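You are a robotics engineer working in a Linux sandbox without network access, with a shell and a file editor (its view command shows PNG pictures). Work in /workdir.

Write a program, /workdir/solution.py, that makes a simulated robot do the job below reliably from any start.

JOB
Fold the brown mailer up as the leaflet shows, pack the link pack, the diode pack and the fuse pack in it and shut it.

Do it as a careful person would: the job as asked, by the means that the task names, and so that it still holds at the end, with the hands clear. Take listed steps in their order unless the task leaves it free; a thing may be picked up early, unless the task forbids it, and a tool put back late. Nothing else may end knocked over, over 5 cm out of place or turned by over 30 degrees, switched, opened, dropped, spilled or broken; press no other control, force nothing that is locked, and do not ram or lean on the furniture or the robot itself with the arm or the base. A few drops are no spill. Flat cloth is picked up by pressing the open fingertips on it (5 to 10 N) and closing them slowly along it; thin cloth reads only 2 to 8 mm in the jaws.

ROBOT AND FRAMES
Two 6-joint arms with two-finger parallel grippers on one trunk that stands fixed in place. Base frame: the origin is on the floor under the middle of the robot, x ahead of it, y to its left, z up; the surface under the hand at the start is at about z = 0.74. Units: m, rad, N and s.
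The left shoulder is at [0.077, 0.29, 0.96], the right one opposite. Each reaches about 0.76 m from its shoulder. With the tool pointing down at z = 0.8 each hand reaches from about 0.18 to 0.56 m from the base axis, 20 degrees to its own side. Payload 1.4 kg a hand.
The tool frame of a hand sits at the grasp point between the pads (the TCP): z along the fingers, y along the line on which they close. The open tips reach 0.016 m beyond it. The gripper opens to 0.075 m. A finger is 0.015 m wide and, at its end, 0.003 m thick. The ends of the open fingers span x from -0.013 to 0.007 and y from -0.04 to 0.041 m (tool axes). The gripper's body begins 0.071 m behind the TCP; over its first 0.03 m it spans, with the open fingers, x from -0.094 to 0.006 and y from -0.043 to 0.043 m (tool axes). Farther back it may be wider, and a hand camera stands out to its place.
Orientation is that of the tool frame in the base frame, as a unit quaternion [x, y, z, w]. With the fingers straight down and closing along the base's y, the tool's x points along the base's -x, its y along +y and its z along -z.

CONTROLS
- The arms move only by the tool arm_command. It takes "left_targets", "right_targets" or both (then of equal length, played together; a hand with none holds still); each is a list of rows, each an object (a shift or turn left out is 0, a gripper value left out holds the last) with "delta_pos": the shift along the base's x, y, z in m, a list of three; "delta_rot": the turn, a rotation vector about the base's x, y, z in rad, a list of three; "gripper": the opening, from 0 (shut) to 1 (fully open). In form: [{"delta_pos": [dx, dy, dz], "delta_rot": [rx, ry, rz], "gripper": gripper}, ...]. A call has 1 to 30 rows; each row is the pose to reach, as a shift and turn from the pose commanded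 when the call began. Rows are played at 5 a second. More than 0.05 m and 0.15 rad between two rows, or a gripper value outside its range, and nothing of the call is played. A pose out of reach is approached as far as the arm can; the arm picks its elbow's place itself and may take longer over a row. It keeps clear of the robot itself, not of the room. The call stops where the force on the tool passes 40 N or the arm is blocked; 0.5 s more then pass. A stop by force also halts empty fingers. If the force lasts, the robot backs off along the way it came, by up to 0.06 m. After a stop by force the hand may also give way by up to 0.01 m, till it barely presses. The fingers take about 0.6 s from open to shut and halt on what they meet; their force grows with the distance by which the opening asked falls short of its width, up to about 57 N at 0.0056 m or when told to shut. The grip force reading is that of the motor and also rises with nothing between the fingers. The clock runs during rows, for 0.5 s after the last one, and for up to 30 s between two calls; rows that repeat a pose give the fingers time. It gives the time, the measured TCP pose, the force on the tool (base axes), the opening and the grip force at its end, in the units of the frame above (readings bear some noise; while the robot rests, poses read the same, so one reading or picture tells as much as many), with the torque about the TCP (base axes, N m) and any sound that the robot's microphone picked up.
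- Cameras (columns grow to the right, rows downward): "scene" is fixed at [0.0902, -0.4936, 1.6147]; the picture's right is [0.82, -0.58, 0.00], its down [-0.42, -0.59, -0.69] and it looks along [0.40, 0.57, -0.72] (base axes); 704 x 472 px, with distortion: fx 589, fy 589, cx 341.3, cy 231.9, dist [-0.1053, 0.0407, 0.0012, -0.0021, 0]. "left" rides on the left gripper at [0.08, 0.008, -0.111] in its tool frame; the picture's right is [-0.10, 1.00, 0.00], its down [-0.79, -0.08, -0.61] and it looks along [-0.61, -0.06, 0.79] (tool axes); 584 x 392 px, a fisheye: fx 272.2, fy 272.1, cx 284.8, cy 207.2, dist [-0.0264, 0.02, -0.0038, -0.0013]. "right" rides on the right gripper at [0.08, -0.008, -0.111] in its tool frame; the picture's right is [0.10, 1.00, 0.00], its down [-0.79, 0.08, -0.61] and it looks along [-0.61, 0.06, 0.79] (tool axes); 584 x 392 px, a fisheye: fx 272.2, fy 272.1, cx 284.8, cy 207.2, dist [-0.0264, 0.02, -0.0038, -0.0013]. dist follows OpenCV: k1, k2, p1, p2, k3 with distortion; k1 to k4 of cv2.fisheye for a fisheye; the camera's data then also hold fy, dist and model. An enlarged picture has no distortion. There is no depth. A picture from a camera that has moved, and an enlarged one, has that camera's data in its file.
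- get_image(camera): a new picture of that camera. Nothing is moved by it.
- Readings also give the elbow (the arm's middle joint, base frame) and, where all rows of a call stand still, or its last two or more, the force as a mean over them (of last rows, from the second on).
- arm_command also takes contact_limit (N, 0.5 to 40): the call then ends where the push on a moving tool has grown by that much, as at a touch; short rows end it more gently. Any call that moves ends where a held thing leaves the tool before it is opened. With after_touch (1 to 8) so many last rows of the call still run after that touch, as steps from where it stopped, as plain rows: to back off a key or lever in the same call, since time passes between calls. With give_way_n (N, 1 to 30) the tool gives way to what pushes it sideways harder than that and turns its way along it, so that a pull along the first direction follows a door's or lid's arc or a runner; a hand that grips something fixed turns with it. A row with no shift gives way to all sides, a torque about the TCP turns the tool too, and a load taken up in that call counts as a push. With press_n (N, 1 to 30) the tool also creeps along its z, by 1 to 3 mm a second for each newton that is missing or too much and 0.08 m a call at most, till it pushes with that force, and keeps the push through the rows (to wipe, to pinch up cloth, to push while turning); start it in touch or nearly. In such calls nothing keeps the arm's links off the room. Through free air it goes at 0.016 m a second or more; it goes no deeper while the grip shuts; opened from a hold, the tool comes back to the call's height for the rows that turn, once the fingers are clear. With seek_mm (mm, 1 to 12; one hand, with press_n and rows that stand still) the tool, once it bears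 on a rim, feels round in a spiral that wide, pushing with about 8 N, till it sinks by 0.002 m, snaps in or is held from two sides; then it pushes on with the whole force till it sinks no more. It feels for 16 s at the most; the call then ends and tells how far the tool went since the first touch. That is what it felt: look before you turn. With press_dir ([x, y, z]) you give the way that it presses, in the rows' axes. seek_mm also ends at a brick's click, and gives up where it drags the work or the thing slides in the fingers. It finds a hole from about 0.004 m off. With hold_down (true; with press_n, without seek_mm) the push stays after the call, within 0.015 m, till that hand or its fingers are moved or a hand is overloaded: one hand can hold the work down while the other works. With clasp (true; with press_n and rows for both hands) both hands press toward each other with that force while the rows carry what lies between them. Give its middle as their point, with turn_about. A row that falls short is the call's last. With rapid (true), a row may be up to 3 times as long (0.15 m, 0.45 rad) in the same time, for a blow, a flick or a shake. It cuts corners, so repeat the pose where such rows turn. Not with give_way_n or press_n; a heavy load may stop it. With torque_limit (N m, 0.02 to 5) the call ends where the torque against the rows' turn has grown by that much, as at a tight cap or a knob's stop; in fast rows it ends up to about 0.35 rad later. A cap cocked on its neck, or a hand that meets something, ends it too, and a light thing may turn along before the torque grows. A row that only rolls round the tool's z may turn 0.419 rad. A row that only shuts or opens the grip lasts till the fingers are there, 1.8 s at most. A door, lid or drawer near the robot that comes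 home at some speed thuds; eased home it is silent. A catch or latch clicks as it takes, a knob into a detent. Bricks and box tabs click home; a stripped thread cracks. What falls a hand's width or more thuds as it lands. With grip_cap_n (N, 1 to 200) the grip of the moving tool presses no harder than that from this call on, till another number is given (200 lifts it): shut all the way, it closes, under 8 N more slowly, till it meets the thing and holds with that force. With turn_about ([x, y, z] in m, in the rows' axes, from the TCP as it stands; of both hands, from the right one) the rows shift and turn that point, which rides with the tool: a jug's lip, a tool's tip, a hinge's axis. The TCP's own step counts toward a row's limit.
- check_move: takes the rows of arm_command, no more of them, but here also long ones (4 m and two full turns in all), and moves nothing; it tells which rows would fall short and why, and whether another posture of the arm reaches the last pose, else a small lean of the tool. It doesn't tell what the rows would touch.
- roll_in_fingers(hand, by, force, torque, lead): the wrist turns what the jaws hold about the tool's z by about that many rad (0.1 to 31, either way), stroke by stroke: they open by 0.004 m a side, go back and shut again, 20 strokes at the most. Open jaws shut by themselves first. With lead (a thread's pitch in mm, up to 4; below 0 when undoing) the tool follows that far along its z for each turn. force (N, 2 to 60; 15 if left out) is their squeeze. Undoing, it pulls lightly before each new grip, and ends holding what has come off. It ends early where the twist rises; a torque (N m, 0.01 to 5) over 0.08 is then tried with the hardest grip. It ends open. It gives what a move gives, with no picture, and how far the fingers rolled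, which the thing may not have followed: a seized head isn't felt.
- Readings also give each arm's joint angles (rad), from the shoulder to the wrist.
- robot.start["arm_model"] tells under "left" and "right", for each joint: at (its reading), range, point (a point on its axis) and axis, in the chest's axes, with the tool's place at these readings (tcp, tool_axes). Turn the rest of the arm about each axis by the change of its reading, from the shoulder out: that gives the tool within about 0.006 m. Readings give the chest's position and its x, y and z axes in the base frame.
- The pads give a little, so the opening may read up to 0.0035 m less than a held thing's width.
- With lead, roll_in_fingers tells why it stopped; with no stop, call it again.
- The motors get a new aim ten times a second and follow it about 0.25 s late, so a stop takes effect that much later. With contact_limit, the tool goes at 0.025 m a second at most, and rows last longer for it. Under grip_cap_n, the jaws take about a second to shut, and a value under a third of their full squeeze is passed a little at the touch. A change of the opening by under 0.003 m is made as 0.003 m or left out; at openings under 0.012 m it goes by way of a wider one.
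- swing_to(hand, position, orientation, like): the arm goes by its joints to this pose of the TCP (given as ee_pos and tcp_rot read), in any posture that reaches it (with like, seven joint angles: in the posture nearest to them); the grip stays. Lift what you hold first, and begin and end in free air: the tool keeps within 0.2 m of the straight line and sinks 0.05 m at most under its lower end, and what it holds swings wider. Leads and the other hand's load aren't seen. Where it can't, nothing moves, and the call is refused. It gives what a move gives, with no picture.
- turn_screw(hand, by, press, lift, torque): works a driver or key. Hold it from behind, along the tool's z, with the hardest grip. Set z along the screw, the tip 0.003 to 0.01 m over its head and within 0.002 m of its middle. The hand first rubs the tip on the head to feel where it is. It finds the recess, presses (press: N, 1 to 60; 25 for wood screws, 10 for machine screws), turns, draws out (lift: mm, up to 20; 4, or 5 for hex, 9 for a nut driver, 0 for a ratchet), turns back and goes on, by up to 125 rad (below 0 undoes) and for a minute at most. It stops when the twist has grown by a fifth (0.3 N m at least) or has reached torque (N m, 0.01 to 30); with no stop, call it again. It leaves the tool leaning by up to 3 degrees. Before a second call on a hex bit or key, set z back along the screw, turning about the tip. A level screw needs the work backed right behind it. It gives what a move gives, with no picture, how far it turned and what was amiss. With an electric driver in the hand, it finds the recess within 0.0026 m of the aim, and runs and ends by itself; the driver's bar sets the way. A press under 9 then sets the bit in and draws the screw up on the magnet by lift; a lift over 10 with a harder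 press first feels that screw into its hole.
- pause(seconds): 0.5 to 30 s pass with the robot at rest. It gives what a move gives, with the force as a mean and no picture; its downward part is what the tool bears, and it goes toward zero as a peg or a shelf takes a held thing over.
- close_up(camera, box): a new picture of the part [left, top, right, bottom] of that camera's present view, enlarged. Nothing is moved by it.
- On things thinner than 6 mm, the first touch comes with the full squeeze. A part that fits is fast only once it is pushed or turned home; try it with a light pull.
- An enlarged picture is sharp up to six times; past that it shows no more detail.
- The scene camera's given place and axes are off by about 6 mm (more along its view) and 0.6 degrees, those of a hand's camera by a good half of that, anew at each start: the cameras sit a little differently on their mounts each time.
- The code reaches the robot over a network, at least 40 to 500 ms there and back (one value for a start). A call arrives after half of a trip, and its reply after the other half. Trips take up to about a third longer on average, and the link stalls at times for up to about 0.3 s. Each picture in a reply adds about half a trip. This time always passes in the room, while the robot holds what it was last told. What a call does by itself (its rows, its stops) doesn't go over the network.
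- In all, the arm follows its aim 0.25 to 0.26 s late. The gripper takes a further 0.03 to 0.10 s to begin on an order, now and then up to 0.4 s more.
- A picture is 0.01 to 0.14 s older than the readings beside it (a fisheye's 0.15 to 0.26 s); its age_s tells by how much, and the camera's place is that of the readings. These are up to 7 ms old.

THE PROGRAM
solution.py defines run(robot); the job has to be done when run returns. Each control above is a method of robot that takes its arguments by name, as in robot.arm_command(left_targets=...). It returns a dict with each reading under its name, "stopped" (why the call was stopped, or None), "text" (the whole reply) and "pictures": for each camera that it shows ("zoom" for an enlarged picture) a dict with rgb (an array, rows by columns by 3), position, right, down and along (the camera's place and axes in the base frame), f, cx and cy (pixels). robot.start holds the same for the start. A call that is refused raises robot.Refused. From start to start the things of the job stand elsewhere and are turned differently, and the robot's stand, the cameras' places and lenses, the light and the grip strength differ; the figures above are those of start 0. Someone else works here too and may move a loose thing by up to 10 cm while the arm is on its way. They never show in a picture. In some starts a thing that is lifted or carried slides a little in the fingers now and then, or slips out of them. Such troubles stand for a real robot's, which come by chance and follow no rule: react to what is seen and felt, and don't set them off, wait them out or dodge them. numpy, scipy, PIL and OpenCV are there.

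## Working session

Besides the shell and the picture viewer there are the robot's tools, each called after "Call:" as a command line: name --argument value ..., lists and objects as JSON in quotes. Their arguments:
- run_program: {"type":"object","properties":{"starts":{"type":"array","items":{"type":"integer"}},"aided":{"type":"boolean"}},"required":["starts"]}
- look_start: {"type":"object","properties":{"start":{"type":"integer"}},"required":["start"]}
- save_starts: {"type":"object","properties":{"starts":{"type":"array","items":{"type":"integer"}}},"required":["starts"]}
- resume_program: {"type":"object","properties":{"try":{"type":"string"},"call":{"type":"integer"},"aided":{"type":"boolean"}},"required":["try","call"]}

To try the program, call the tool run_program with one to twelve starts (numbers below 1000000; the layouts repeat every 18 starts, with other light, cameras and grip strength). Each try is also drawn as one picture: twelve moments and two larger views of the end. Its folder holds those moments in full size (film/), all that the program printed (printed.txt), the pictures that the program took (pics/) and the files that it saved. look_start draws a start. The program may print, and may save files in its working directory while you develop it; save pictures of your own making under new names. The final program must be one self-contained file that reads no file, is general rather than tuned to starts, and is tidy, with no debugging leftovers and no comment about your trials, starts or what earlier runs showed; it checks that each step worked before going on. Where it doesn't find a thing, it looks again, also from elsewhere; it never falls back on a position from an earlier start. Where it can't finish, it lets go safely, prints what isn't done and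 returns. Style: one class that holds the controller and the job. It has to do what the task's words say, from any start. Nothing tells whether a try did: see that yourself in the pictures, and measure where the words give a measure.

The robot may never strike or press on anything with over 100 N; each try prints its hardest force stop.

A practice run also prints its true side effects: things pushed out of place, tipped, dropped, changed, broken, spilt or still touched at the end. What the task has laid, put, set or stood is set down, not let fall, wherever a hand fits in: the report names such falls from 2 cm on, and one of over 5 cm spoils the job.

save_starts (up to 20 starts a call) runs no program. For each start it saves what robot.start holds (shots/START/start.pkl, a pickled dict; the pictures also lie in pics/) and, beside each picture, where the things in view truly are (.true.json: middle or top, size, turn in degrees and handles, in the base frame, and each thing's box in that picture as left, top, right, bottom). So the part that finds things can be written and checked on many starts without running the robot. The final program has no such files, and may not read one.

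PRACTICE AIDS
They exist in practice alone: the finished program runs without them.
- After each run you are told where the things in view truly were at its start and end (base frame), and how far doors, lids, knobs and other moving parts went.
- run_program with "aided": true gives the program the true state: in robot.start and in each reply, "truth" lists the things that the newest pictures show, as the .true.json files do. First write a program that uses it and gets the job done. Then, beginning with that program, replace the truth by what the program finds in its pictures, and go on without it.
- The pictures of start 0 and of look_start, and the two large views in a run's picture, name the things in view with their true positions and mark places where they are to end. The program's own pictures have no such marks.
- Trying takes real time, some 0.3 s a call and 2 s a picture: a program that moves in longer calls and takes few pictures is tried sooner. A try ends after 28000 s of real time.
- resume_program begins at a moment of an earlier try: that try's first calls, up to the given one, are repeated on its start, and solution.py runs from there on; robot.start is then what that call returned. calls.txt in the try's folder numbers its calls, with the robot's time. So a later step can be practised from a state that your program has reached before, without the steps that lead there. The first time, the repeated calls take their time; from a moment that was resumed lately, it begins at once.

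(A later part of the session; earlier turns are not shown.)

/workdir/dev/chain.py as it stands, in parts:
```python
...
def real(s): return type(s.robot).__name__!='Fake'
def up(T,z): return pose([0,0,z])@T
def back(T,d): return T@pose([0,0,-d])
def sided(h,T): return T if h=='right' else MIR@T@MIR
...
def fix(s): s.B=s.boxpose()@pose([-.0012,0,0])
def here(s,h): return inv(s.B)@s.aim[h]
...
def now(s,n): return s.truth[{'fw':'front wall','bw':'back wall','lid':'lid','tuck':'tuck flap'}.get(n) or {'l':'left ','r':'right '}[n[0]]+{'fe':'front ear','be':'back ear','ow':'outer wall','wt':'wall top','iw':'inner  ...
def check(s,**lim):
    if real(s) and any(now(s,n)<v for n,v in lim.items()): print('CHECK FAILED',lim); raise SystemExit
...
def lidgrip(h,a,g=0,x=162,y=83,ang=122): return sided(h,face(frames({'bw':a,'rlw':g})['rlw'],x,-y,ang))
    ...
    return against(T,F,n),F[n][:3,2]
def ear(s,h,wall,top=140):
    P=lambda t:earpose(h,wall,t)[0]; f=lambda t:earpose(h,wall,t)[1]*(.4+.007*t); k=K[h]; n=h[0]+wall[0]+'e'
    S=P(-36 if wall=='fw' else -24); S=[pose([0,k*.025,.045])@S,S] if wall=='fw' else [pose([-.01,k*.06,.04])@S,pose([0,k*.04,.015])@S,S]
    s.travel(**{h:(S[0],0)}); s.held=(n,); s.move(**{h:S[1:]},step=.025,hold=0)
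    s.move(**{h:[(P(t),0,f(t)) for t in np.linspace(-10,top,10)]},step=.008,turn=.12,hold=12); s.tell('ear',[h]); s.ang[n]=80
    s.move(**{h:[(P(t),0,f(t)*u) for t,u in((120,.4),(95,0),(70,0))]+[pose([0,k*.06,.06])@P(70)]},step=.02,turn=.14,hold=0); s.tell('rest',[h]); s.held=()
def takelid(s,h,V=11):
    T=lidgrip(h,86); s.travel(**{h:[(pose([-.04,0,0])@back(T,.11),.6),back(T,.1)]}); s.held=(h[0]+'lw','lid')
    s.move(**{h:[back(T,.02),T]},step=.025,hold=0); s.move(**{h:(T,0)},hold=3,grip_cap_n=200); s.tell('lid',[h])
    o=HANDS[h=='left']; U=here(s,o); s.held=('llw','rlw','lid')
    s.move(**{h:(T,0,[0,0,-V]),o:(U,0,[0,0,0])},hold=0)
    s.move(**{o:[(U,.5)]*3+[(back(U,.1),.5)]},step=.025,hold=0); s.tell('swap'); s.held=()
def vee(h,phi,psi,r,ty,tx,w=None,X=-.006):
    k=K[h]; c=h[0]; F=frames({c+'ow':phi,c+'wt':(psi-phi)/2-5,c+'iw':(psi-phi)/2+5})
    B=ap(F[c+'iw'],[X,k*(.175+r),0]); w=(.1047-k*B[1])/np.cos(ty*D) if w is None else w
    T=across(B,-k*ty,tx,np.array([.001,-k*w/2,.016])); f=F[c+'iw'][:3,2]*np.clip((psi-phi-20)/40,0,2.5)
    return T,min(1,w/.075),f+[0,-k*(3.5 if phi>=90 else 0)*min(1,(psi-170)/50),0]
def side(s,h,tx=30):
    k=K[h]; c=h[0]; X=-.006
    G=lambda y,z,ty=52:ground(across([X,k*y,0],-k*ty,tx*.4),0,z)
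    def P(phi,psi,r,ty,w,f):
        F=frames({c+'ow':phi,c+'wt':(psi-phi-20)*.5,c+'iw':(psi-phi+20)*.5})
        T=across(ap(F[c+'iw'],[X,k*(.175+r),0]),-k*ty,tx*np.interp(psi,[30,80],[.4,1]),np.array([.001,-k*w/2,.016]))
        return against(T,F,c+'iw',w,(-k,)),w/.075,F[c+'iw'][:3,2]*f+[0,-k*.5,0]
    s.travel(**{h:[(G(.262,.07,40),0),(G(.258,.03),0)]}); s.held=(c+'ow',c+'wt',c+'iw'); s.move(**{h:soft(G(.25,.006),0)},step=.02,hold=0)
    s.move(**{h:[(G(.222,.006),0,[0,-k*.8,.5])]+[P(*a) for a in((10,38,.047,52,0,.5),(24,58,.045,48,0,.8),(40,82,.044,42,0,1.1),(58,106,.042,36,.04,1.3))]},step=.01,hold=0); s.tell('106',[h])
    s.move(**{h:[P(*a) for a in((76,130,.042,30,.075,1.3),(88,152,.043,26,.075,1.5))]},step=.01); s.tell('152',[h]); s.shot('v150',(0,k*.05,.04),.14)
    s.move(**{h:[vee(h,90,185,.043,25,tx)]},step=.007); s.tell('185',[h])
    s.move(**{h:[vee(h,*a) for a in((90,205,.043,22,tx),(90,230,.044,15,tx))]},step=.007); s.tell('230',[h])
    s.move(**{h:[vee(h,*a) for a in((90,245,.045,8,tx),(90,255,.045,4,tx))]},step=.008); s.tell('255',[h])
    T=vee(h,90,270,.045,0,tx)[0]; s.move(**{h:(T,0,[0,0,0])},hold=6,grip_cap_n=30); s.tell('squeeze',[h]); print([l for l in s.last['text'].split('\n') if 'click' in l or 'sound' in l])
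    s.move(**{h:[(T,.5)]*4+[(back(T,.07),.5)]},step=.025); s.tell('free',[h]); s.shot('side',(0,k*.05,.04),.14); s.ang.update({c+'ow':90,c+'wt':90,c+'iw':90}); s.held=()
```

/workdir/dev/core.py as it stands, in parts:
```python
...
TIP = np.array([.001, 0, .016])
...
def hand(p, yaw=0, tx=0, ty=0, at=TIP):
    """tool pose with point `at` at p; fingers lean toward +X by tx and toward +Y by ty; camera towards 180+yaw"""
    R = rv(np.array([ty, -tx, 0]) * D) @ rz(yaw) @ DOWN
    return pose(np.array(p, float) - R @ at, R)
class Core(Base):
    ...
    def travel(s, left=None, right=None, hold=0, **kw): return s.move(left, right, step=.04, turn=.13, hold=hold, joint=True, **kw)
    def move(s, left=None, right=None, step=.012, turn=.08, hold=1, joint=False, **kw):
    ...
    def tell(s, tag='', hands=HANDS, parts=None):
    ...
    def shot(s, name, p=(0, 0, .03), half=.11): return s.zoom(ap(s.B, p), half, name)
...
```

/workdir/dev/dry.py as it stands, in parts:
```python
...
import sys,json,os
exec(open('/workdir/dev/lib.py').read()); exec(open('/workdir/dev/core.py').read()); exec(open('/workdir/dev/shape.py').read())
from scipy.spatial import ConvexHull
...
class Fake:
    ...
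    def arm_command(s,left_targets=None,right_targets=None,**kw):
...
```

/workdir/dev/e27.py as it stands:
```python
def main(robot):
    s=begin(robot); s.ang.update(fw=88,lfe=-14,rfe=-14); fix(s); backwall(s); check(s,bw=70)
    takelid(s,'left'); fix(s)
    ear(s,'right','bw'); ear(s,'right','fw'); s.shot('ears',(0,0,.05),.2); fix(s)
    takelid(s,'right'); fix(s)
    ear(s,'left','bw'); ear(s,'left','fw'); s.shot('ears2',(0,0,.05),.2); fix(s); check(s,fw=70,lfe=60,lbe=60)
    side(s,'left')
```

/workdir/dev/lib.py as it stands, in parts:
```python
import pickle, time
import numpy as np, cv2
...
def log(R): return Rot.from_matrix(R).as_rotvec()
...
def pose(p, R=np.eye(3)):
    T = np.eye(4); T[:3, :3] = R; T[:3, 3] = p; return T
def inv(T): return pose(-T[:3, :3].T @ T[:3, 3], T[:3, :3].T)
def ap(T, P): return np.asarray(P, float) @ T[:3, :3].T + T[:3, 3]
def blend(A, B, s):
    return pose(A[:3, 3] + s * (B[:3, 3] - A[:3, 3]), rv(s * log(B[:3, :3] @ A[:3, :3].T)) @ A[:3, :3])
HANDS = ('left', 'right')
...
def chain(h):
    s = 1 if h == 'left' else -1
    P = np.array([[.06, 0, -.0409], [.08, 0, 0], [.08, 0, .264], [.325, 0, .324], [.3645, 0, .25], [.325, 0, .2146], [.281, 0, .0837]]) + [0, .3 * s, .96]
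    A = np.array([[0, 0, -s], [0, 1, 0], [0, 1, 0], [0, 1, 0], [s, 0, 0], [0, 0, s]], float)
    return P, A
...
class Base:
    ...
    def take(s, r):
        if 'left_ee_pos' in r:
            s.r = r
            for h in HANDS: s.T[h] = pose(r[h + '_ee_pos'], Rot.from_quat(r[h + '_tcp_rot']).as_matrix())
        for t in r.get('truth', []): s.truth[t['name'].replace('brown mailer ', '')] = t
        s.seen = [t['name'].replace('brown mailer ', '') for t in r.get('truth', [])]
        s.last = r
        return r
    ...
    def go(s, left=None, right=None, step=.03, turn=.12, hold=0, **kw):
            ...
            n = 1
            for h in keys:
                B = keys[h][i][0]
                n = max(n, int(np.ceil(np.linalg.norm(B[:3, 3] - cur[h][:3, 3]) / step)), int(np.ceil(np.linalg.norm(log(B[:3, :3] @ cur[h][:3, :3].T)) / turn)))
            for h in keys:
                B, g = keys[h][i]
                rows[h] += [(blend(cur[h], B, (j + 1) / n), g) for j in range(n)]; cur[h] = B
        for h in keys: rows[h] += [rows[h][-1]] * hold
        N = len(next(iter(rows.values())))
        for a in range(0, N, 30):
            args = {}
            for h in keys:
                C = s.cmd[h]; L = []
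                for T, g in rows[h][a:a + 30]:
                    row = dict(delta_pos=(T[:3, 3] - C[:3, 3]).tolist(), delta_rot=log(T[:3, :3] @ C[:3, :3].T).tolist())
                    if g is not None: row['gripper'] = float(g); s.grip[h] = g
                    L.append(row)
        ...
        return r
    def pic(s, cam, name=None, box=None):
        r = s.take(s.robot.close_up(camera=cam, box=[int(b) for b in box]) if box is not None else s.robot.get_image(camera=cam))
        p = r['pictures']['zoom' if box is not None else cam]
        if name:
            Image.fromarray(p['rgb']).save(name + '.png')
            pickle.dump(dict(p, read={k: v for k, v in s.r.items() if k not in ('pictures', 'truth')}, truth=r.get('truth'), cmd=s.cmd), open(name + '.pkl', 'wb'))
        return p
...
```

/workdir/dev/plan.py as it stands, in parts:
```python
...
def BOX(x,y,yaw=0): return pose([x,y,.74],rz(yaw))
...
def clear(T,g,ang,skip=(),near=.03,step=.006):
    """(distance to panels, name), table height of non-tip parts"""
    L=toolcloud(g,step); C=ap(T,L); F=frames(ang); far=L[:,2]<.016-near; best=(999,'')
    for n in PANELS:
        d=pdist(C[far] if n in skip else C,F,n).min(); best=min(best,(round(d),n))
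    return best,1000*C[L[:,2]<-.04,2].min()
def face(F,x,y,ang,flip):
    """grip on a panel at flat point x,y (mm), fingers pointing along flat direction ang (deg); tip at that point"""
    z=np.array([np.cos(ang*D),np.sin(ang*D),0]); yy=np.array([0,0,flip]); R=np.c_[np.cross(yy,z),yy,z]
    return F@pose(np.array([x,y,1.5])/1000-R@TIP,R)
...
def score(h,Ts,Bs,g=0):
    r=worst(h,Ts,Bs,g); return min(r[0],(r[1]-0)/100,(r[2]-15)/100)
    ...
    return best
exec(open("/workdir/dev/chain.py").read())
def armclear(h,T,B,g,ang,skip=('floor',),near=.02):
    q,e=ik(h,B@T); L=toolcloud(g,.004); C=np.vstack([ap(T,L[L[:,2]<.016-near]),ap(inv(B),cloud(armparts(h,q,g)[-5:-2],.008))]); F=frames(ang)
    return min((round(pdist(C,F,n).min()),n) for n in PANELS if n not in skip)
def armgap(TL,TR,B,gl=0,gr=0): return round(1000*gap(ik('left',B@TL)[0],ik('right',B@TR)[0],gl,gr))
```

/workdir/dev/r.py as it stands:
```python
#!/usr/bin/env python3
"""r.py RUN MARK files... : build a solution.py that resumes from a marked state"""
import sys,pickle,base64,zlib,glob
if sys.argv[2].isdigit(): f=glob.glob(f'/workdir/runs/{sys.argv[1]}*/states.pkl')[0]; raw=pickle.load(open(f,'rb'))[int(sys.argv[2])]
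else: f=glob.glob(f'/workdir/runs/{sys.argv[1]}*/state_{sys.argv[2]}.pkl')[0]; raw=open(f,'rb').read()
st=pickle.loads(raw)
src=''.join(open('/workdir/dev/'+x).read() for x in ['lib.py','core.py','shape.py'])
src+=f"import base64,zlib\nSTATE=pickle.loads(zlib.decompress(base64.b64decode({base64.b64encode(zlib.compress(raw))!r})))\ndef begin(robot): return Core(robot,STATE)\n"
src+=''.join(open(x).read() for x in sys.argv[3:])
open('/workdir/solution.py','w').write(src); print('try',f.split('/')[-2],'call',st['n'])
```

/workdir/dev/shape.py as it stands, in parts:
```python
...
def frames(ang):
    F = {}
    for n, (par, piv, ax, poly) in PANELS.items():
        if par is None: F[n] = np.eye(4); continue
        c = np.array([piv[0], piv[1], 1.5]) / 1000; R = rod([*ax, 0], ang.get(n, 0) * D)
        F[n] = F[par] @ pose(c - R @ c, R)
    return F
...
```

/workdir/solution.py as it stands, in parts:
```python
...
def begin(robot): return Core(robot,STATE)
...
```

```bash
cd /workdir && cat > /tmp/o2.py <<'E'
exec(open('/workdir/dev/plan.py').read())
Bs=[(.36,.03),(.36,.08),(.39,.03),(.39,.08)]
for flip in(1,-1):
  for a in(-50,-35,-20,-10,0,10,20,35,50):
    row=[]
    for t in(-14,20,60,100,130,145):
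        ang={'fw':86,'rfe':t,'lfe':t,'bw':86,'rbe':70,'lbe':70,'riw':21,'liw':21}; F=frames(ang)
        T=face(F['rfe'],-92,-132,a,flip)
        sc=min(score('right',[T],Bs),score('left',[MIR@T@MIR],Bs))
        cl=armclear('right',T,BOX(.375,.045),.3 if t<0 else .04,ang,skip=('floor','rfe'),near=0)
        gp=min(armgap(lidgrip('left',86),T,BOX(.375,.045)),armgap(MIR@T@MIR,lidgrip('right',86),BOX(.375,.045)))
        row.append(f"{sc:5.2f} {cl[0]:3d}{cl[1]:4s}{gp:3d}")
    print(flip,f'{a:4d}',' | '.join(row))
E
time python3 /tmp/o2.py
```

```text
1  -50 -0.88   6fw   57 | -0.48  -1fw   92 | -0.01  -1fw  139 | -0.14  -1fw  177 | -0.12  -1fw  184 | -0.06  -1fw  189
1  -35 -0.78  10fw   96 | -0.25   3fw  103 |  0.05   2fw  125 | -0.05   0fw  152 |  0.12  -1fw  156 |  0.15  -1fw  161
1  -20 -0.67  15fw  137 | -0.06  11fw  134 |  0.22  11fw  127 |  0.14  10fw  120 |  0.31   2fw  117 |  0.40   0fw  116
1  -10 -0.60  20fw  153 |  0.05  18fw  159 |  0.39   9tuck134 |  0.33   6tuck104 |  0.46   7fw   85 |  0.58   2fw   81
1    0 -0.53  27fw  163 |  0.15  25fw  177 |  0.59  -1rlw 153 |  0.56  -1rlw  95 |  0.54  -1tuck 56 |  0.54   5fw   50
1   10 -0.47  28fw  182 |  0.25  26fw  190 |  0.70  -1rlw 173 |  0.38  -1lid  93 |  0.25  -1lid  36 |  0.25  -1tuck 18
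1   20 -0.42  29fw  205 |  0.33  27fw  204 |  0.57  -1rlw 180 |  0.11  -1lid  97 | -0.19  -1lid  21 | -0.19  -1lid   2
1   35 -0.37  20riw 244 |  0.45  21riw 230 |  0.33  -1rlw 185 | -0.34  -1bw   95 | -0.49  -1bw   16 | -0.49  -1bw    2
1   50 -0.38   3riw 255 |  0.33  -1riw 245 |  0.00  -1rlw 190 | -0.62  -1bw  114 | -0.89  -1bw   15 | -0.89  -1bw    2
-1  -50 -0.52  -1fw   16 | -0.05  -1fw   85 | -0.27  -1fw  172 | -0.81  -1fw  224 | -1.06  -1fw  232 | -0.95  -1fw  204
-1  -35 -0.09  -1fw   31 |  0.31  -1fw   85 |  0.17  -1fw  152 | -0.77  -1fw  208 | -1.08  -1fw  205 | -0.95  -1fw  197
-1  -20  0.35   1fw   60 |  0.56  -1fw   86 |  0.08  -1fw  137 | -0.77  -1fw  176 | -1.07  -1fw  173 | -0.97  -1fw  164
-1  -10  0.60   6fw   84 |  0.50  -1fw   98 |  0.00  -1fw  128 | -0.79  -1fw  154 | -1.06  -1fw  152 | -0.99  -1fw  145
-1    0  0.49   9fw  114 |  0.46   2fw  117 | -0.09   1fw  125 | -0.81  -1fw  134 | -1.05  -1fw  130 | -1.00  -1fw  128
-1   10  0.37  11fw  145 |  0.45   7fw  139 | -0.18   7fw  126 | -0.84  -1lid 114 | -1.05   1fw  108 | -1.02  -1fw  107
-1   20  0.27  15fw  179 |  0.39  11fw  166 | -0.28   5tuck138 | -0.87  -1lid 100 | -1.05  -1lid  78 | -1.04   2fw   75
-1   35  0.16  24fw  216 |  0.18  22fw  195 | -0.45  -1tuck168 | -0.91  -1lid  99 | -1.07  -1lid  48 | -1.07  -1lid  32
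-1   50  0.04  30fw  244 | -0.09  28fw  218 | -0.62   1rlw 164 | -0.95  -1lid  83 | -1.08  -1lid  14 | -1.08  -1bw    2
real	0m5.796s
user	0m5.856s
sys	0m0.112s
```

```bash
cd /workdir && python3 - <<'E'
s=open('dev/chain.py').read()
s+='''def frontear(s,h,top=150,secs=4):
    n=h[0]+'fe'; E=lambda t:sided(h,face(frames({'fw':86,'rfe':t})['rfe'],-96,-131,-14)); f=lambda t:frames({'fw':86,n:t})[n][:3,2]*(.4+.007*t)
    S=pose(ap(E(-8),TIP)-ap(E(32),TIP))@E(32); s.ang[n]=-12
    s.travel(**{h:(up(S,.06),.55)}); s.move(**{h:S},step=.02,hold=0); s.held=(n,)
    s.move(**{h:[(S,.2),(blend(S,E(32),.5),0),(E(32),0)]},hold=2,grip_cap_n=200); s.tell('eargrip',[h])
    s.move(**{h:[(E(t),0,f(t)) for t in np.linspace(40,top,7)]},step=.012,turn=.13,hold=int(secs*5)); s.tell('ear',[h]); s.ang[n]=85
    s.move(**{h:[(E(120),0,f(120)*.4),(E(88),0,0*Z),(E(88),.25),(E(88),.25),(up(E(88),.045),.25)]},step=.02,turn=.14,hold=0); s.tell('rest',[h]); s.held=()
def straighten(s,h,V=11,H=2.5):
    if not real(s): return
    F0=frames({'bw':now(s,'bw'),'lid':now(s,'lid')})['lid']; F1=frames({'bw':88,'lid':2})['lid']; T=here(s,h); s.B=s.B
    s.move(**{h:(F1@inv(F0)@T,0,[-H,0,-V])}); s.tell('straight',[h])
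'''
s=s.replace("def ear(s,h,wall,top=140):","def ear(s,h,wall,top=140,secs=4):").replace("(.4+.007*t); k=K[h]; n=h[0]+wall[0]+'e'","(.4+.016*t); k=K[h]; n=h[0]+wall[0]+'e'").replace("step=.008,turn=.12,hold=12); s.tell('ear'","step=.01,turn=.12,hold=int(secs*5)); s.tell('ear'")
open('dev/chain.py','w').write(s)
open('dev/e28.py','w').write('''def main(robot):
    s=begin(robot); s.ang.update(fw=88,lfe=-14,rfe=-14,bw=86); fix(s); straighten(s,'left'); fix(s)
    ear(s,'right','bw'); frontear(s,'right'); s.shot('ears',(0,0,.05),.2); fix(s); check(s,fw=70,rfe=60,rbe=60)
    side(s,'right')
''')
E
python3 dev/r.py 040 53 dev/chain.py dev/e28.py && python3 dev/dry.py 0
```

```text
try 040_start0 call 53
  .. near right call 66 /8 {'rlw': (4, 1)}
  .. near right call 73 /3 {'rfe': (2, 2)}
  .. near right call 74 /1 {'rfe': (-1, 0)}
[]
dry ok, t= 57
```

Call:
resume_program --try "040_start0" --call 53 --aided true

```text
start 0: the program ran to its end; ended at 201 s after 21 calls; force stops 0; side effects: mailer lid is still touched; mailer left dust is still touched; mailer right side is still touched; mailer right inner is still touched; picture: runs/041_start0/film.png
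truly, at the start (base frame, m): brown mailer middle [0.42, 0.045, 0.741], turned -96.0 degrees; link pack middle [0.505, -0.244, 0.748], turned 4.0 degrees; brown mailer inside top [0.424, 0.045, 0.743], turned -96.0 degrees; diode pack middle [0.607, -0.185, 0.748], turned 57.0 degrees; fuse pack middle [0.552, 0.317, 0.748], turned -154.0 degrees; brown mailer left front ear middle [0.346, 0.178, 0.741], turned to -0.0 degrees (shut 90.0, open 0.0); brown mailer front wall middle [0.332, 0.054, 0.741], turned to 0.0 degrees (shut 90.0, open 0.0); brown mailer left outer wall middle [0.434, 0.181, 0.741], turned to -0.0 degrees (shut 90.0, open 0.0); brown mailer left wall top middle [0.438, 0.216, 0.741], turned to 0.0 degrees (shut 90.0, open 0.0); brown mailer left inner wall middle [0.441, 0.251, 0.741], turned to 0.0 degrees (shut 90.0, open 0.0); brown mailer right front ear middle [0.321, -0.07, 0.741], turned to -0.0 degrees (shut 90.0, open 0.0); two-stud strip middle [0.36, -0.405, 0.745], turned -5.0 degrees; brown mailer left back ear middle [0.52, 0.161, 0.741], turned to 0.0 degrees (shut 90.0, open 0.0); brown mailer back wall middle [0.509, 0.036, 0.741], turned to -0.0 degrees (shut 90.0, open 0.0); brown mailer right outer wall middle [0.407, -0.09, 0.741], turned to -0.0 degrees (shut 90.0, open 0.0); three-stud strip middle [0.4, -0.35, 0.745], turned 1.0 degrees
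truly, at the end (base frame, m): brown mailer middle [0.381, 0.045, 0.741], turned -92.0 degrees; link pack middle [0.505, -0.244, 0.748], turned 4.0 degrees; brown mailer inside top [0.385, 0.045, 0.743], turned -92.0 degrees; diode pack middle [0.607, -0.18, 0.748], turned 57.0 degrees; fuse pack middle [0.552, 0.317, 0.748], turned -154.0 degrees; brown mailer right inner wall middle [0.378, -0.045, 0.781], turned to 126.1 degrees (shut 90.0, open 0.0); brown mailer right outer wall middle [0.377, -0.058, 0.774], turned to 90.4 degrees (shut 90.0, open 0.0); brown mailer left lid wing middle [0.451, 0.159, 0.861], turned to 0.0 degrees (shut 90.0, open 0.0); brown mailer right front ear middle [0.344, -0.053, 0.774], turned to 90.1 degrees (shut 90.0, open 0.0); brown mailer right wall top middle [0.377, -0.055, 0.809], turned to 38.9 degrees (shut 90.0, open 0.0); brown mailer right back ear middle [0.413, -0.056, 0.776], turned to 89.9 degrees (shut 90.0, open 0.0); brown mailer left back ear middle [0.445, 0.168, 0.772], turned to 0.5 degrees (shut 90.0, open 0.0); brown mailer lid middle [0.447, 0.043, 0.861], turned to 6.3 degrees (shut 90.0, open 0.0); brown mailer front wall middle [0.322, 0.047, 0.774], turned to 86.2 degrees (shut 90.0, open 0.0); brown mailer right lid wing middle [0.441, -0.073, 0.861], turned to 5.9 degrees (shut 90.0, open 0.0); brown mailer back wall middle [0.441, 0.043, 0.774], turned to 82.1 degrees (shut 90.0, open 0.0)
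truly, parts that move: brown mailer left front ear turns from 90 (shut) to 0 (open) degrees: -0 at the start, -13.4 to -0 on the way, -13.4 at the end; brown mailer front wall turns from 90 (shut) to 0 (open) degrees: 0 at the start, 0 to 101.7 on the way, 86.2 at the end; brown mailer left outer wall turns from 90 (shut) to 0 (open) degrees: -0 at the start, -0 to 0.7 on the way, 0.4 at the end; brown mailer left wall top turns from 90 (shut) to 0 (open) degrees: 0 at the start, 0 to 0.7 on the way, 0.6 at the end; brown mailer left inner wall turns from 90 (shut) to 0 (open) degrees: 0 at the start, 0 to 21 on the way, 20.9 at the end; brown mailer right front ear turns from 90 (shut) to 0 (open) degrees: -0 at the start, -13.4 to 145.5 on the way, 90.1 at the end; brown mailer left back ear turns from 90 (shut) to 0 (open) degrees: 0 at the start, 0 to 0.6 on the way, 0.5 at the end; brown mailer back wall turns from 90 (shut) to 0 (open) degrees: -0 at the start, -0 to 85.6 on the way, 82.1 at the end
#54 straight l tip=[52.6 85.1 103.1] e=[-2. 1. -4.6] F=[-1.5 0.8 -8.7] w=2.2,57.3 box=[-5 1],0,t0 lfe=-13 low=1 lwt=1 lbe=1 bw=86 lid=4 riw=20 rlw=6
#58 ear r tip=[35.3 -69.6 21.3] e=[5.2 3.6 4.3] F=[0.9 0.6 -0. ] w=0.0,43.1 box=[-2 0],-1,t0 fw=87 rfe=-13 lbe=1 bw=85 llw=1 lid=4 rwt=-1 rbe=161 rlw=6
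#59 rest r tip=[29.2 -180.8 81.9] e=[5. -0.8 4.6] F=[-0.3 -0.1 0.5] w=0.0,43.5 box=[-2 0],-1,t0 rfe=-13 lbe=1 bw=85 llw=1 lid=4 rwt=-1 riw=20 rbe=93 rlw=6
#62 eargrip r tip=[-50.9 -127. 38.6] e=[-8. -0.7 -3.4] F=[0.5 -0.7 2.2] w=2.2,57.6 box=[-6 -1],1,t0 fw=87 rfe=31 lbe=1 bw=82 lid=7 rwt=-1 riw=20 rbe=93 rlw=6
#64 ear r tip=[-50.4 -75.1 38.8] e=[-6.6 -1.9 -3.2] F=[-0.4 0.4 -0.1] w=2.2,57.3 box=[-6 -1],1,t0 fw=87 rfe=146 bw=82 lid=6 rwt=-1 rbe=93 rlw=6
#65 rest r tip=[-25.2 -97.7 91.1] e=[3.2 3.4 3. ] F=[-0.5 -0.6 0.9] w=18.9,0.0 box=[-6 -1],1,t0 fw=87 rfe=84 bw=82 lid=6 rwt=-1 rbe=93 rlw=6
#69 106 r tip=[-5.5 -144.9 101. ] e=[0.5 5. 7.7] F=[0.9 1.8 -2.3] w=40.0,0.0 box=[0 1],-1,t0 rfe=86 bw=82 row=60 lid=6 rwt=9 riw=39 rbe=93 rlw=6
#70 152 r tip=[-5. -92.5 84.5] e=[1. 8.5 3.9] F=[-0.5 -0.7 -0.9] w=74.9,0.1 box=[0 1],-1,t0 fw=86 rfe=90 bw=82 row=90 lid=6 rwt=12 riw=49 rbe=93 rlw=6
#72 185 r tip=[-7.3 -80.8 55.1] e=[-1.3 -0.6 -2.7] F=[0.5 0.8 -1.4] w=54.1,0.5 box=[0 1],-1,t0 fw=86 rfe=90 bw=82 row=90 lid=6 rwt=12 riw=91 rbe=93 rlw=6
#73 230 r tip=[-5.3 -85.6 31.4] e=[0.7 0.6 -0.3] F=[0.1 0.5 -0.9] w=38.1,1.1 box=[0 1],-1,t0 fw=86 rfe=90 bw=82 row=90 lid=6 rwt=9 riw=132 rbe=91 rlw=6
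STOPPED stopped in row 4 (right hand): the held thing left the tool; the commanded pose is now the measured one
#74 STOP l tip=[64.3 83.3 104. ] e=[0. 0. 0.] F=[0. 0. 0.] w=2.2,57.3 r tip=[-6.2 -93.3 27.4] e=[0. 0. 0.] F=[0. 0. 0.] w=19.5,4.5 box=[0 1],-1,t0 fw=86 rfe=90 bw=82 row=90 lid=6 rwt=39 riw=126 rbe=90 rlw=6
```

```bash
cd /workdir && tail -5 runs/041_start0/calls.txt; tail -32 runs/041_start0/text.txt | cut -c1-220
```

```text
70 195.0 s arm_command
71 195.2 s close_up
72 197.4 s arm_command
73 199.2 s arm_command
74 200.9 s arm_command
right_tcp_rot: [0.047, 0.953, 0.14, 0.264]
right_contact_force: [-4.1, -5.5, 4.2]
right_wrist_torque: [0.1, 0.01, -0.02]
right_grip_width: 0.0381
right_finger_force: 1.1
right_joint angles: [0.693, 0.436, 0.0, 2.231, -0.115, 1.716, 0.747]
right_elbow: [0.1609, -0.2159, 1.1989]
right joints allow a turn about the tool's z of: [1.222, -2.967]
chest position: [-0.0001, 0.0, 0.9601]
chest axes: [[1.0, 0.0, 0.0001], [0.0, 1.0, 0.0001], [-0.0001, -0.0001, 1.0]]
=== 74 stopped in row 4 (right hand): the held thing left the tool; the commanded pose is now the measured one
t: 200.9
left_ee_pos: [0.447, 0.1374, 0.8516]
left_tcp_rot: [0.618, 0.634, -0.349, 0.308]
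left_contact_force: [-0.8, 1.6, 2.3]
left_wrist_torque: [0.32, 0.0, -0.09]
left_grip_width: 0.0022
left_finger_force: 57.3
left_joint angles: [0.127, 0.604, 0.0, 1.71, 0.716, 0.607, -1.361]
left_elbow: [0.2289, 0.2779, 1.1771]
right_ee_pos: [0.3687, -0.0427, 0.7848]
right_tcp_rot: [0.026, 0.962, 0.051, 0.266]
right_contact_force: [0.1, 0.7, 0.9]
right_wrist_torque: [-0.02, 0.06, -0.04]
right_grip_width: 0.0195
right_finger_force: 4.5
right_joint angles: [0.744, 0.483, 0.0, 2.114, 0.073, 1.861, 0.728]
right_elbow: [0.1649, -0.2029, 1.1939]
right joints allow a turn about the tool's z of: [1.222, -2.967]
chest position: [-0.0001, 0.0001, 0.9601]
chest axes: [[1.0, 0.0, 0.0001], [0.0, 1.0, 0.0], [-0.0001, 0.0, 1.0]]
stopped in row 4 (right hand): the held thing left the tool; the commanded pose is now the measured one
```

View /workdir/runs/041_start0/film.png

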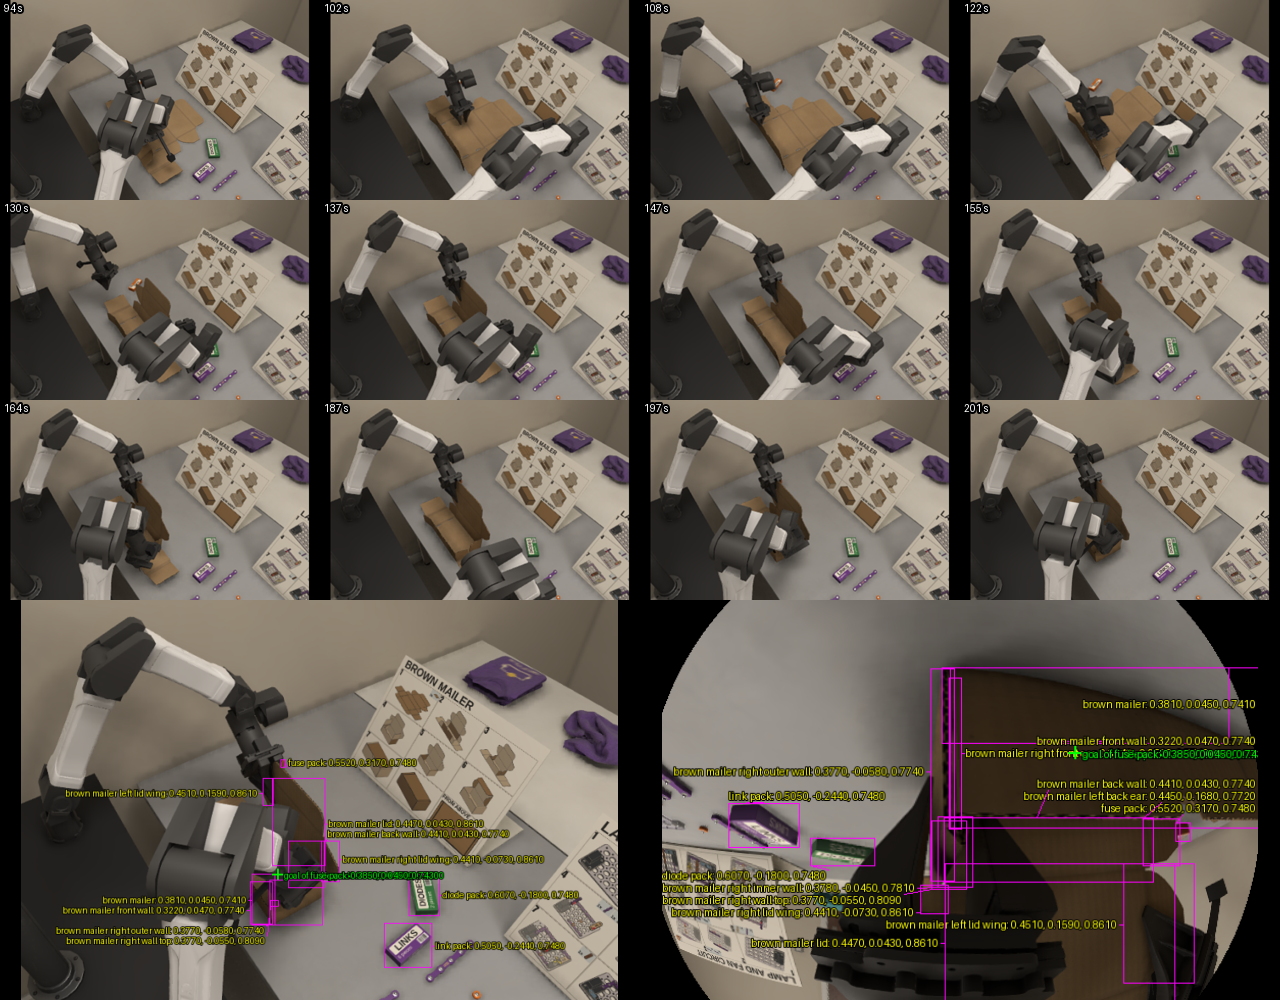

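```bash
cd /workdir && python3 - <<'E'
s=open('dev/lib.py').read()
a=s.index("        N = len(next(iter(rows.values())))"); b=s.index("    def pic(s, cam")
s=s[:a]+'''        N = len(next(iter(rows.values()))); a = 0; again = 0
        while a < N:
            args = {}; old = dict(s.cmd)
            for h in rows:
                C = s.cmd[h]; L = []; prev = C
                for i, (T, g) in enumerate(rows[h][a:a + 30]):
                    u = max(np.linalg.norm(T[:3, 3] - prev[:3, 3]) / .0495, np.linalg.norm(log(T[:3, :3] @ prev[:3, :3].T)) / .1495)
                    if u > 1: T = blend(prev, T, 1 / u); rows[h][a + i] = (T, g)
                    prev = T
                    row = dict(delta_pos=(T[:3, 3] - C[:3, 3]).tolist(), delta_rot=log(T[:3, :3] @ C[:3, :3].T).tolist())
                    if g is not None: row['gripper'] = float(g); s.grip[h] = g
                    L.append(row)
                args[h + '_targets'] = L
            r = s.take(s.robot.arm_command(**args, **kw))
            for h in rows: s.cmd[h] = rows[h][a:a + 30][-1][0]
            if any('out of reach' in k for k in r): r['stopped'] = 'SHORT ' + str([v for k, v in r.items() if 'out of reach' in k])
            if r['stopped']:
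                print('STOPPED', r['stopped'][:70])
                for h in HANDS: s.cmd[h] = s.T[h].copy()
                if 'left the tool' not in r['stopped'] or again > 3: break
                a += int(re.search(r'row (\\d+)', r['stopped'])[1]) - 1; again += 1
                for h in HANDS: rows[h] = rows.get(h, [(old[h], None)] * N); rows[h] = rows[h][:a] + [rows[h][a]] + rows[h][a:]
                N += 1
            else: a += 30
        return r
'''+s[b:]
s=s.replace("import pickle, time","import pickle, time, re")
open('dev/lib.py','w').write(s)
s=open('dev/chain.py').read()
a=s.index("    s.move(**{h:[vee(h,*a) for a in((90,245"); b=s.index("def frontear")
s=s[:a]+'''    T,_,f=vee(h,90,250,.046,5,tx); s.move(**{h:(T,.2,f)},step=.008,hold=0,grip_cap_n=200); s.tell('250',[h])
    T=vee(h,90,270,.046,0,tx)[0]; s.move(**{h:(T,0,[0,0,-3])},step=.006,hold=6); s.tell('squeeze',[h]); print([l for l in s.last['text'].split('\\n') if 'click' in l or 'sound' in l])
    s.move(**{h:[(T,.5,0*Z)]*4+[(back(T,.07),.5)]},step=.025); s.tell('free',[h]); s.shot('side'+c,(0,k*.05,.04),.14); s.ang.update({c+'ow':90,c+'wt':90,c+'iw':90}); s.held=()
'''+s[b:]
s=s.replace("; s.shot('v150',(0,k*.05,.04),.14)","")
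open('dev/chain.py','w').write(s)
open('dev/e28.py','w').write('''def main(robot):
    s=begin(robot); s.ang.update(fw=88,lfe=-14,rfe=-14,bw=86); fix(s); straighten(s,'left'); fix(s)
    ear(s,'right','bw',132,3); frontear(s,'right'); s.shot('ears',(0,0,.05),.2); fix(s); check(s,fw=70,rfe=60,rbe=60)
    side(s,'right'); check(s,row=80,rwt=60); fix(s)
    takelid(s,'right'); fix(s); straighten(s,'right'); fix(s)
    ear(s,'left','bw',132,3); frontear(s,'left'); s.shot('ears2',(0,0,.05),.2); fix(s); check(s,fw=70,lfe=60,lbe=60)
    side(s,'left')
''')
E
python3 dev/r.py 040 53 dev/chain.py dev/e28.py && python3 dev/dry.py 0
```

```text
try 040_start0 call 53
  .. near right call 66 /8 {'rlw': (4, 1)}
  .. near right call 72 /3 {'rfe': (-1, 0)}
  .. near right call 73 /2 {'rfe': (-1, 1)}
[]
  .. near left call 99 /3 {'lfe': (-1, 0)}
  .. near left call 100 /2 {'lfe': (-1, 1)}
[]
dry ok, t= 123
```

Call:
resume_program --try "040_start0" --call 53 --aided true

```text
start 0: the program ran to its end; ended at 207 s after 24 calls; force stops 0; side effects: mailer lid is still touched; mailer left dust is still touched; mailer right inner is still touched; picture: runs/042_start0/film.png
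truly, at the start (base frame, m): brown mailer middle [0.42, 0.045, 0.741], turned -96.0 degrees; link pack middle [0.505, -0.244, 0.748], turned 4.0 degrees; brown mailer inside top [0.424, 0.045, 0.743], turned -96.0 degrees; diode pack middle [0.607, -0.185, 0.748], turned 57.0 degrees; fuse pack middle [0.552, 0.317, 0.748], turned -154.0 degrees; brown mailer left front ear middle [0.346, 0.178, 0.741], turned to -0.0 degrees (shut 90.0, open 0.0); brown mailer front wall middle [0.332, 0.054, 0.741], turned to 0.0 degrees (shut 90.0, open 0.0); brown mailer left outer wall middle [0.434, 0.181, 0.741], turned to -0.0 degrees (shut 90.0, open 0.0); brown mailer left wall top middle [0.438, 0.216, 0.741], turned to 0.0 degrees (shut 90.0, open 0.0); brown mailer left inner wall middle [0.441, 0.251, 0.741], turned to 0.0 degrees (shut 90.0, open 0.0); brown mailer right front ear middle [0.321, -0.07, 0.741], turned to -0.0 degrees (shut 90.0, open 0.0); two-stud strip middle [0.36, -0.405, 0.745], turned -5.0 degrees; brown mailer left back ear middle [0.52, 0.161, 0.741], turned to 0.0 degrees (shut 90.0, open 0.0); brown mailer back wall middle [0.509, 0.036, 0.741], turned to -0.0 degrees (shut 90.0, open 0.0); brown mailer right outer wall middle [0.407, -0.09, 0.741], turned to -0.0 degrees (shut 90.0, open 0.0); three-stud strip middle [0.4, -0.35, 0.745], turned 1.0 degrees
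truly, at the end (base frame, m): brown mailer middle [0.377, 0.046, 0.742], turned -92.0 degrees; link pack middle [0.505, -0.244, 0.748], turned 4.0 degrees; brown mailer inside top [0.381, 0.046, 0.743], turned -92.0 degrees; diode pack middle [0.607, -0.18, 0.748], turned 57.0 degrees; fuse pack middle [0.552, 0.317, 0.748], turned -154.0 degrees; brown mailer left lid wing middle [0.45, 0.16, 0.861], turned to 0.5 degrees (shut 90.0, open 0.0); brown mailer right inner wall middle [0.374, -0.059, 0.812], turned to 75.6 degrees (shut 90.0, open 0.0); brown mailer right front ear middle [0.34, -0.055, 0.774], turned to 85.3 degrees (shut 90.0, open 0.0); brown mailer right wall top middle [0.372, -0.09, 0.801], turned to 30.8 degrees (shut 90.0, open 0.0); brown mailer right outer wall middle [0.373, -0.074, 0.77], turned to 59.8 degrees (shut 90.0, open 0.0); brown mailer left back ear middle [0.443, 0.169, 0.772], turned to 0.5 degrees (shut 90.0, open 0.0); brown mailer lid middle [0.446, 0.044, 0.861], turned to 6.7 degrees (shut 90.0, open 0.0); brown mailer right back ear middle [0.41, -0.058, 0.776], turned to 82.6 degrees (shut 90.0, open 0.0); brown mailer right lid wing middle [0.439, -0.072, 0.861], turned to 5.9 degrees (shut 90.0, open 0.0); brown mailer front wall middle [0.319, 0.048, 0.774], turned to 86.4 degrees (shut 90.0, open 0.0); brown mailer back wall middle [0.439, 0.044, 0.774], turned to 81.3 degrees (shut 90.0, open 0.0)
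truly, parts that move: brown mailer left front ear turns from 90 (shut) to 0 (open) degrees: -0 at the start, -13.4 to -0 on the way, -13.4 at the end; brown mailer front wall turns from 90 (shut) to 0 (open) degrees: 0 at the start, 0 to 87.5 on the way, 86.4 at the end; brown mailer left outer wall turns from 90 (shut) to 0 (open) degrees: -0 at the start, -0 to 0.6 on the way, 0.4 at the end; brown mailer left wall top turns from 90 (shut) to 0 (open) degrees: 0 at the start, 0 to 0.7 on the way, 0.7 at the end; brown mailer left inner wall turns from 90 (shut) to 0 (open) degrees: 0 at the start, 0 to 0 on the way, 0 at the end; brown mailer right front ear turns from 90 (shut) to 0 (open) degrees: -0 at the start, -13.4 to 146.9 on the way, 85.3 at the end; brown mailer left back ear turns from 90 (shut) to 0 (open) degrees: 0 at the start, 0 to 0.6 on the way, 0.5 at the end; brown mailer back wall turns from 90 (shut) to 0 (open) degrees: -0 at the start, -0 to 85.5 on the way, 81.3 at the end
#54 straight l tip=[52.6 85.1 103.1] e=[-2. 1. -4.6] F=[-1.5 0.8 -8.7] w=2.2,57.3 box=[-6 1],0,t0 lfe=-13 lwt=1 lbe=1 bw=86 lid=4 riw=20 rlw=6
#58 ear r tip=[29. -74. 19.6] e=[2.3 3.1 2.5] F=[0.9 0.7 0.1] w=0.0,43.7 box=[-1 0],-1,t0 fw=87 rfe=-13 lbe=1 bw=85 llw=1 lid=4 rwt=-1 riw=20 rbe=145 rlw=6
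#59 rest r tip=[28.9 -180.8 82.3] e=[4.7 -0.8 5. ] F=[-0.8 -0.4 0.3] w=0.0,43.1 box=[-1 0],-1,t0 rfe=-13 lbe=1 bw=85 llw=1 lid=4 rwt=-1 riw=20 rbe=83 rlw=6
#62 eargrip r tip=[-50.9 -127.3 38.2] e=[-8. -1. -3.8] F=[0.5 -0.7 1.8] w=2.2,57.4 box=[-7 0],0,t0 fw=87 rfe=32 lbe=1 bw=81 lid=7 rwt=-1 riw=20 rbe=83 rlw=6
#64 ear r tip=[-51. -72.7 38.5] e=[-7.2 0.4 -3.5] F=[-0.2 0.2 -0.1] w=1.9,56.8 box=[-7 0],0,t0 fw=88 rfe=147 bw=81 lid=7 rwt=-1 rbe=83 rlw=6
#65 rest r tip=[-24.4 -98.7 91.2] e=[4. 2.4 3.1] F=[-0.5 -0.5 0.9] w=18.9,0.0 box=[-6 0],1,t0 fw=87 rfe=85 bw=81 lid=7 rwt=-1 rbe=83 rlw=6
#69 106 r tip=[-5.3 -144.2 101.8] e=[0.7 5.7 8.5] F=[1. 1.8 -2.5] w=40.0,0.0 box=[0 0],-1,t0 rfe=86 bw=81 row=61 lid=7 rwt=9 riw=39 rbe=83 rlw=6
#70 152 r tip=[-4.8 -92.2 84.5] e=[1.2 8.9 3.8] F=[0.7 0.5 -3. ] w=74.9,0.1 box=[0 0],-1,t0 fw=86 rfe=90 bw=81 row=90 lid=7 rwt=12 riw=50 rbe=90 rlw=6
#71 185 r tip=[-5.5 -80.8 56.2] e=[0.5 -0.6 -1.7] F=[1. 1.7 -2.8] w=54.1,0.9 box=[0 0],-1,t0 fw=86 rfe=90 bw=82 row=90 lid=7 rwt=13 riw=90 rbe=90 rlw=6
#72 230 r tip=[-4.5 -85.4 31.6] e=[1.5 0.8 -0.1] F=[0.1 0.7 -1. ] w=38.1,1.1 box=[-1 1],-1,t0 fw=86 rfe=90 bw=81 row=90 lid=7 rwt=9 riw=133 rbe=90 rlw=6
STOPPED stopped in row 3 (right hand): the held thing left the tool; the comma
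#74 250 r tip=[-4.5 -96.5 25.1] e=[1.5 -4.4 0.6] F=[-0.6 0.2 0.7] w=13.8,3.0 box=[-1 1],-1,t0 fw=86 rfe=90 bw=82 row=90 lid=7 rwt=51 riw=122 rbe=90 rlw=6
#75 squeeze r tip=[-4.6 -99.9 23.7] e=[1.4 0. 2.5] F=[-0.2 -0.3 -1.4] w=8.3,54.1 box=[-1 1],-1,t0 fw=86 rfe=90 bw=82 row=90 lid=7 rwt=58 riw=122 rbe=90 rlw=6
[]
#76 free r tip=[-39.4 -96.6 85.3] e=[1.6 3.3 3.5] F=[-0.5 -0.5 0.8] w=37.1,0.0 box=[-3 1],-1,t0 fw=86 rfe=85 bw=81 row=60 lid=7 rwt=31 riw=75 rbe=83 rlw=6
CHECK FAILED {'row': 80, 'rwt': 60}
```

```bash
cd /workdir && cat > /tmp/o3.py <<'E'
exec(open('/workdir/dev/plan.py').read())
Bs=[(.36,.03),(.39,.08),(.39,.03),(.36,.08)]
ang={'fw':86,'rfe':90,'lfe':85,'bw':82,'rbe':90,'lbe':85,'row':90,'rwt':60,'riw':120,'liw':21}; F=frames(ang); out=[]
B=BOX(.375,.045)
for XR,XL in((-6,35),(-25,30),(-25,15),(15,-42)):
  for txr in(20,30,40):
    TR=vee('right',90,270,.046,0,txr,X=XR/1000)[0]; cr=armclear('right',TR,B,.12,ang,skip=('floor','row','rwt','riw','rfe','rbe'),near=0)
    if cr[0]<0: continue
    for yaw in(-150,-120,-90,-60,-30,0,30):
      for tx in(-10,0,10,20,30):
        for ty in(-35,-45,-55,-65):
            T=hand([XL/1000,-.099,.071],yaw,tx,ty)
            sc=min(score('left',[T],Bs),score('right',[MIR@T@MIR],Bs))
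            if sc<.05: continue
            cl=clear(T,0,ang,skip=('rwt','riw','row','rbe','rfe'),near=.03)[0]
            if cl[0]<3: continue
            out.append((armgap(T,TR,B,0,.12),XR,XL,txr,yaw,tx,ty,round(float(sc),2),cl,cr))
for o in sorted(out)[::-1][:25]: print(o)
E
time python3 /tmp/o3.py
```

```text
(5, 15, -42, 30, -150, 20, -65, 0.08, (6, 'fw'), (16, 'lid'))
(4, 15, -42, 30, -120, 20, -55, 0.2, (12, 'fw'), (16, 'lid'))
(4, 15, -42, 30, -120, 20, -65, 0.13, (7, 'fw'), (16, 'lid'))
(4, 15, -42, 30, -150, 20, -55, 0.14, (7, 'fw'), (16, 'lid'))
(4, 15, -42, 30, -150, 10, -55, 0.22, (9, 'fw'), (16, 'lid'))
(3, 15, -42, 30, 30, 30, -45, 0.06, (9, 'fw'), (16, 'lid'))
(3, 15, -42, 30, -120, 20, -45, 0.32, (12, 'fw'), (16, 'lid'))
(3, 15, -42, 30, -120, 10, -55, 0.3, (14, 'fw'), (16, 'lid'))
(3, 15, -42, 30, -150, 10, -65, 0.15, (3, 'fw'), (16, 'lid'))
(3, 15, -42, 30, -150, 0, -45, 0.31, (11, 'fw'), (16, 'lid'))
(3, -25, 30, 30, -90, 10, -65, 0.14, (8, 'lid'), (1, 'fw'))
(2, 15, -42, 40, -60, 30, -55, 0.21, (8, 'fw'), (22, 'fw'))
(2, 15, -42, 40, -120, 30, -35, 0.22, (11, 'fw'), (22, 'fw'))
(2, 15, -42, 40, -120, 20, -65, 0.13, (7, 'fw'), (22, 'fw'))
(2, 15, -42, 40, -150, 20, -35, 0.21, (8, 'fw'), (22, 'fw'))
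(2, 15, -42, 40, -150, 20, -45, 0.22, (8, 'fw'), (22, 'fw'))
(2, 15, -42, 40, -150, 20, -55, 0.14, (7, 'fw'), (22, 'fw'))
(2, 15, -42, 40, -150, 20, -65, 0.08, (6, 'fw'), (22, 'fw'))
(2, 15, -42, 40, -150, 0, -55, 0.34, (11, 'fw'), (22, 'fw'))
(2, 15, -42, 40, -150, 0, -65, 0.24, (3, 'fw'), (22, 'fw'))
(2, 15, -42, 30, 30, 20, -45, 0.21, (12, 'fw'), (16, 'lid'))
(2, 15, -42, 30, 30, 10, -55, 0.36, (12, 'fw'), (16, 'lid'))
(2, 15, -42, 30, 0, 10, -55, 0.31, (12, 'fw'), (16, 'lid'))
(2, 15, -42, 30, -30, 30, -55, 0.14, (10, 'fw'), (16, 'lid'))
(2, 15, -42, 30, -30, 30, -65, 0.09, (8, 'fw'), (16, 'lid'))
real	0m21.336s
user	0m20.997s
sys	0m0.155s
```

```bash
cd /workdir && cat > dev/e29.py <<'E'
def main(robot):
    s=begin(robot); h='right'; tx=30
    def say(t): s.tell(t,[h]); print([l for l in s.last['text'].split('\n') if 'click' in l or 'sound' in l or 'right_contact' in l])
    T,_,f=vee(h,90,250,.042,5,tx); s.move(**{h:(T,0,f)},step=.008,hold=0,grip_cap_n=8); say('250')
    T=vee(h,90,270,.042,0,tx)[0]; s.move(**{h:(T,0,0*Z)},step=.006,hold=4); say('sq8')
    s.move(**{h:(up(T,-.004),0,-14*Z)},hold=3); say('p14')
    s.move(**{h:(T,0,0*Z)},hold=3,grip_cap_n=14); say('sq14')
    s.move(**{h:(up(T,-.008),0,-26*Z)},hold=3); say('p26')
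    T=vee(h,90,270,.042,-9,tx,w=.016)[0]
    s.move(**{h:(T,0,0*Z)},hold=3,grip_cap_n=12); say('rolled')
    s.move(**{h:(up(T,-.008),0,-24*Z)},hold=3); say('p24'); s.shot('p24',(0,-.06,.04),.1); s.pic('right','rp24')
    T=vee(h,90,270,.042,0,tx)[0]
    s.move(**{h:[(T,.25,0*Z)]*3},hold=2); say('open')
E
python3 dev/r.py 042 72 dev/chain.py dev/e29.py && python3 dev/dry.py 0
```

```text
try 042_start0 call 72
  .. near right call 73 /3 {'rfe': (-1, 0)}
[]
  .. near right call 74 /2 {'rfe': (-1, 1)}
[]
  .. near right call 75 /4 {'rfe': (-1, 1)}
[]
  .. near right call 76 /4 {'rfe': (-1, 1)}
[]
  .. near right call 77 /7 {'rfe': (-1, 0)}
  !! deck right -2 t=8.8
[]
  .. near right call 78 /7 {'rfe': (-1, 0)}
[]
  .. near right call 79 /6 {'rfe': (-1, 1)}
  !! deck right 4 t=14.4
[]
  .. near right call 82 /8 {'rfe': (3, 1)}
[]
dry ok, t= 19
```

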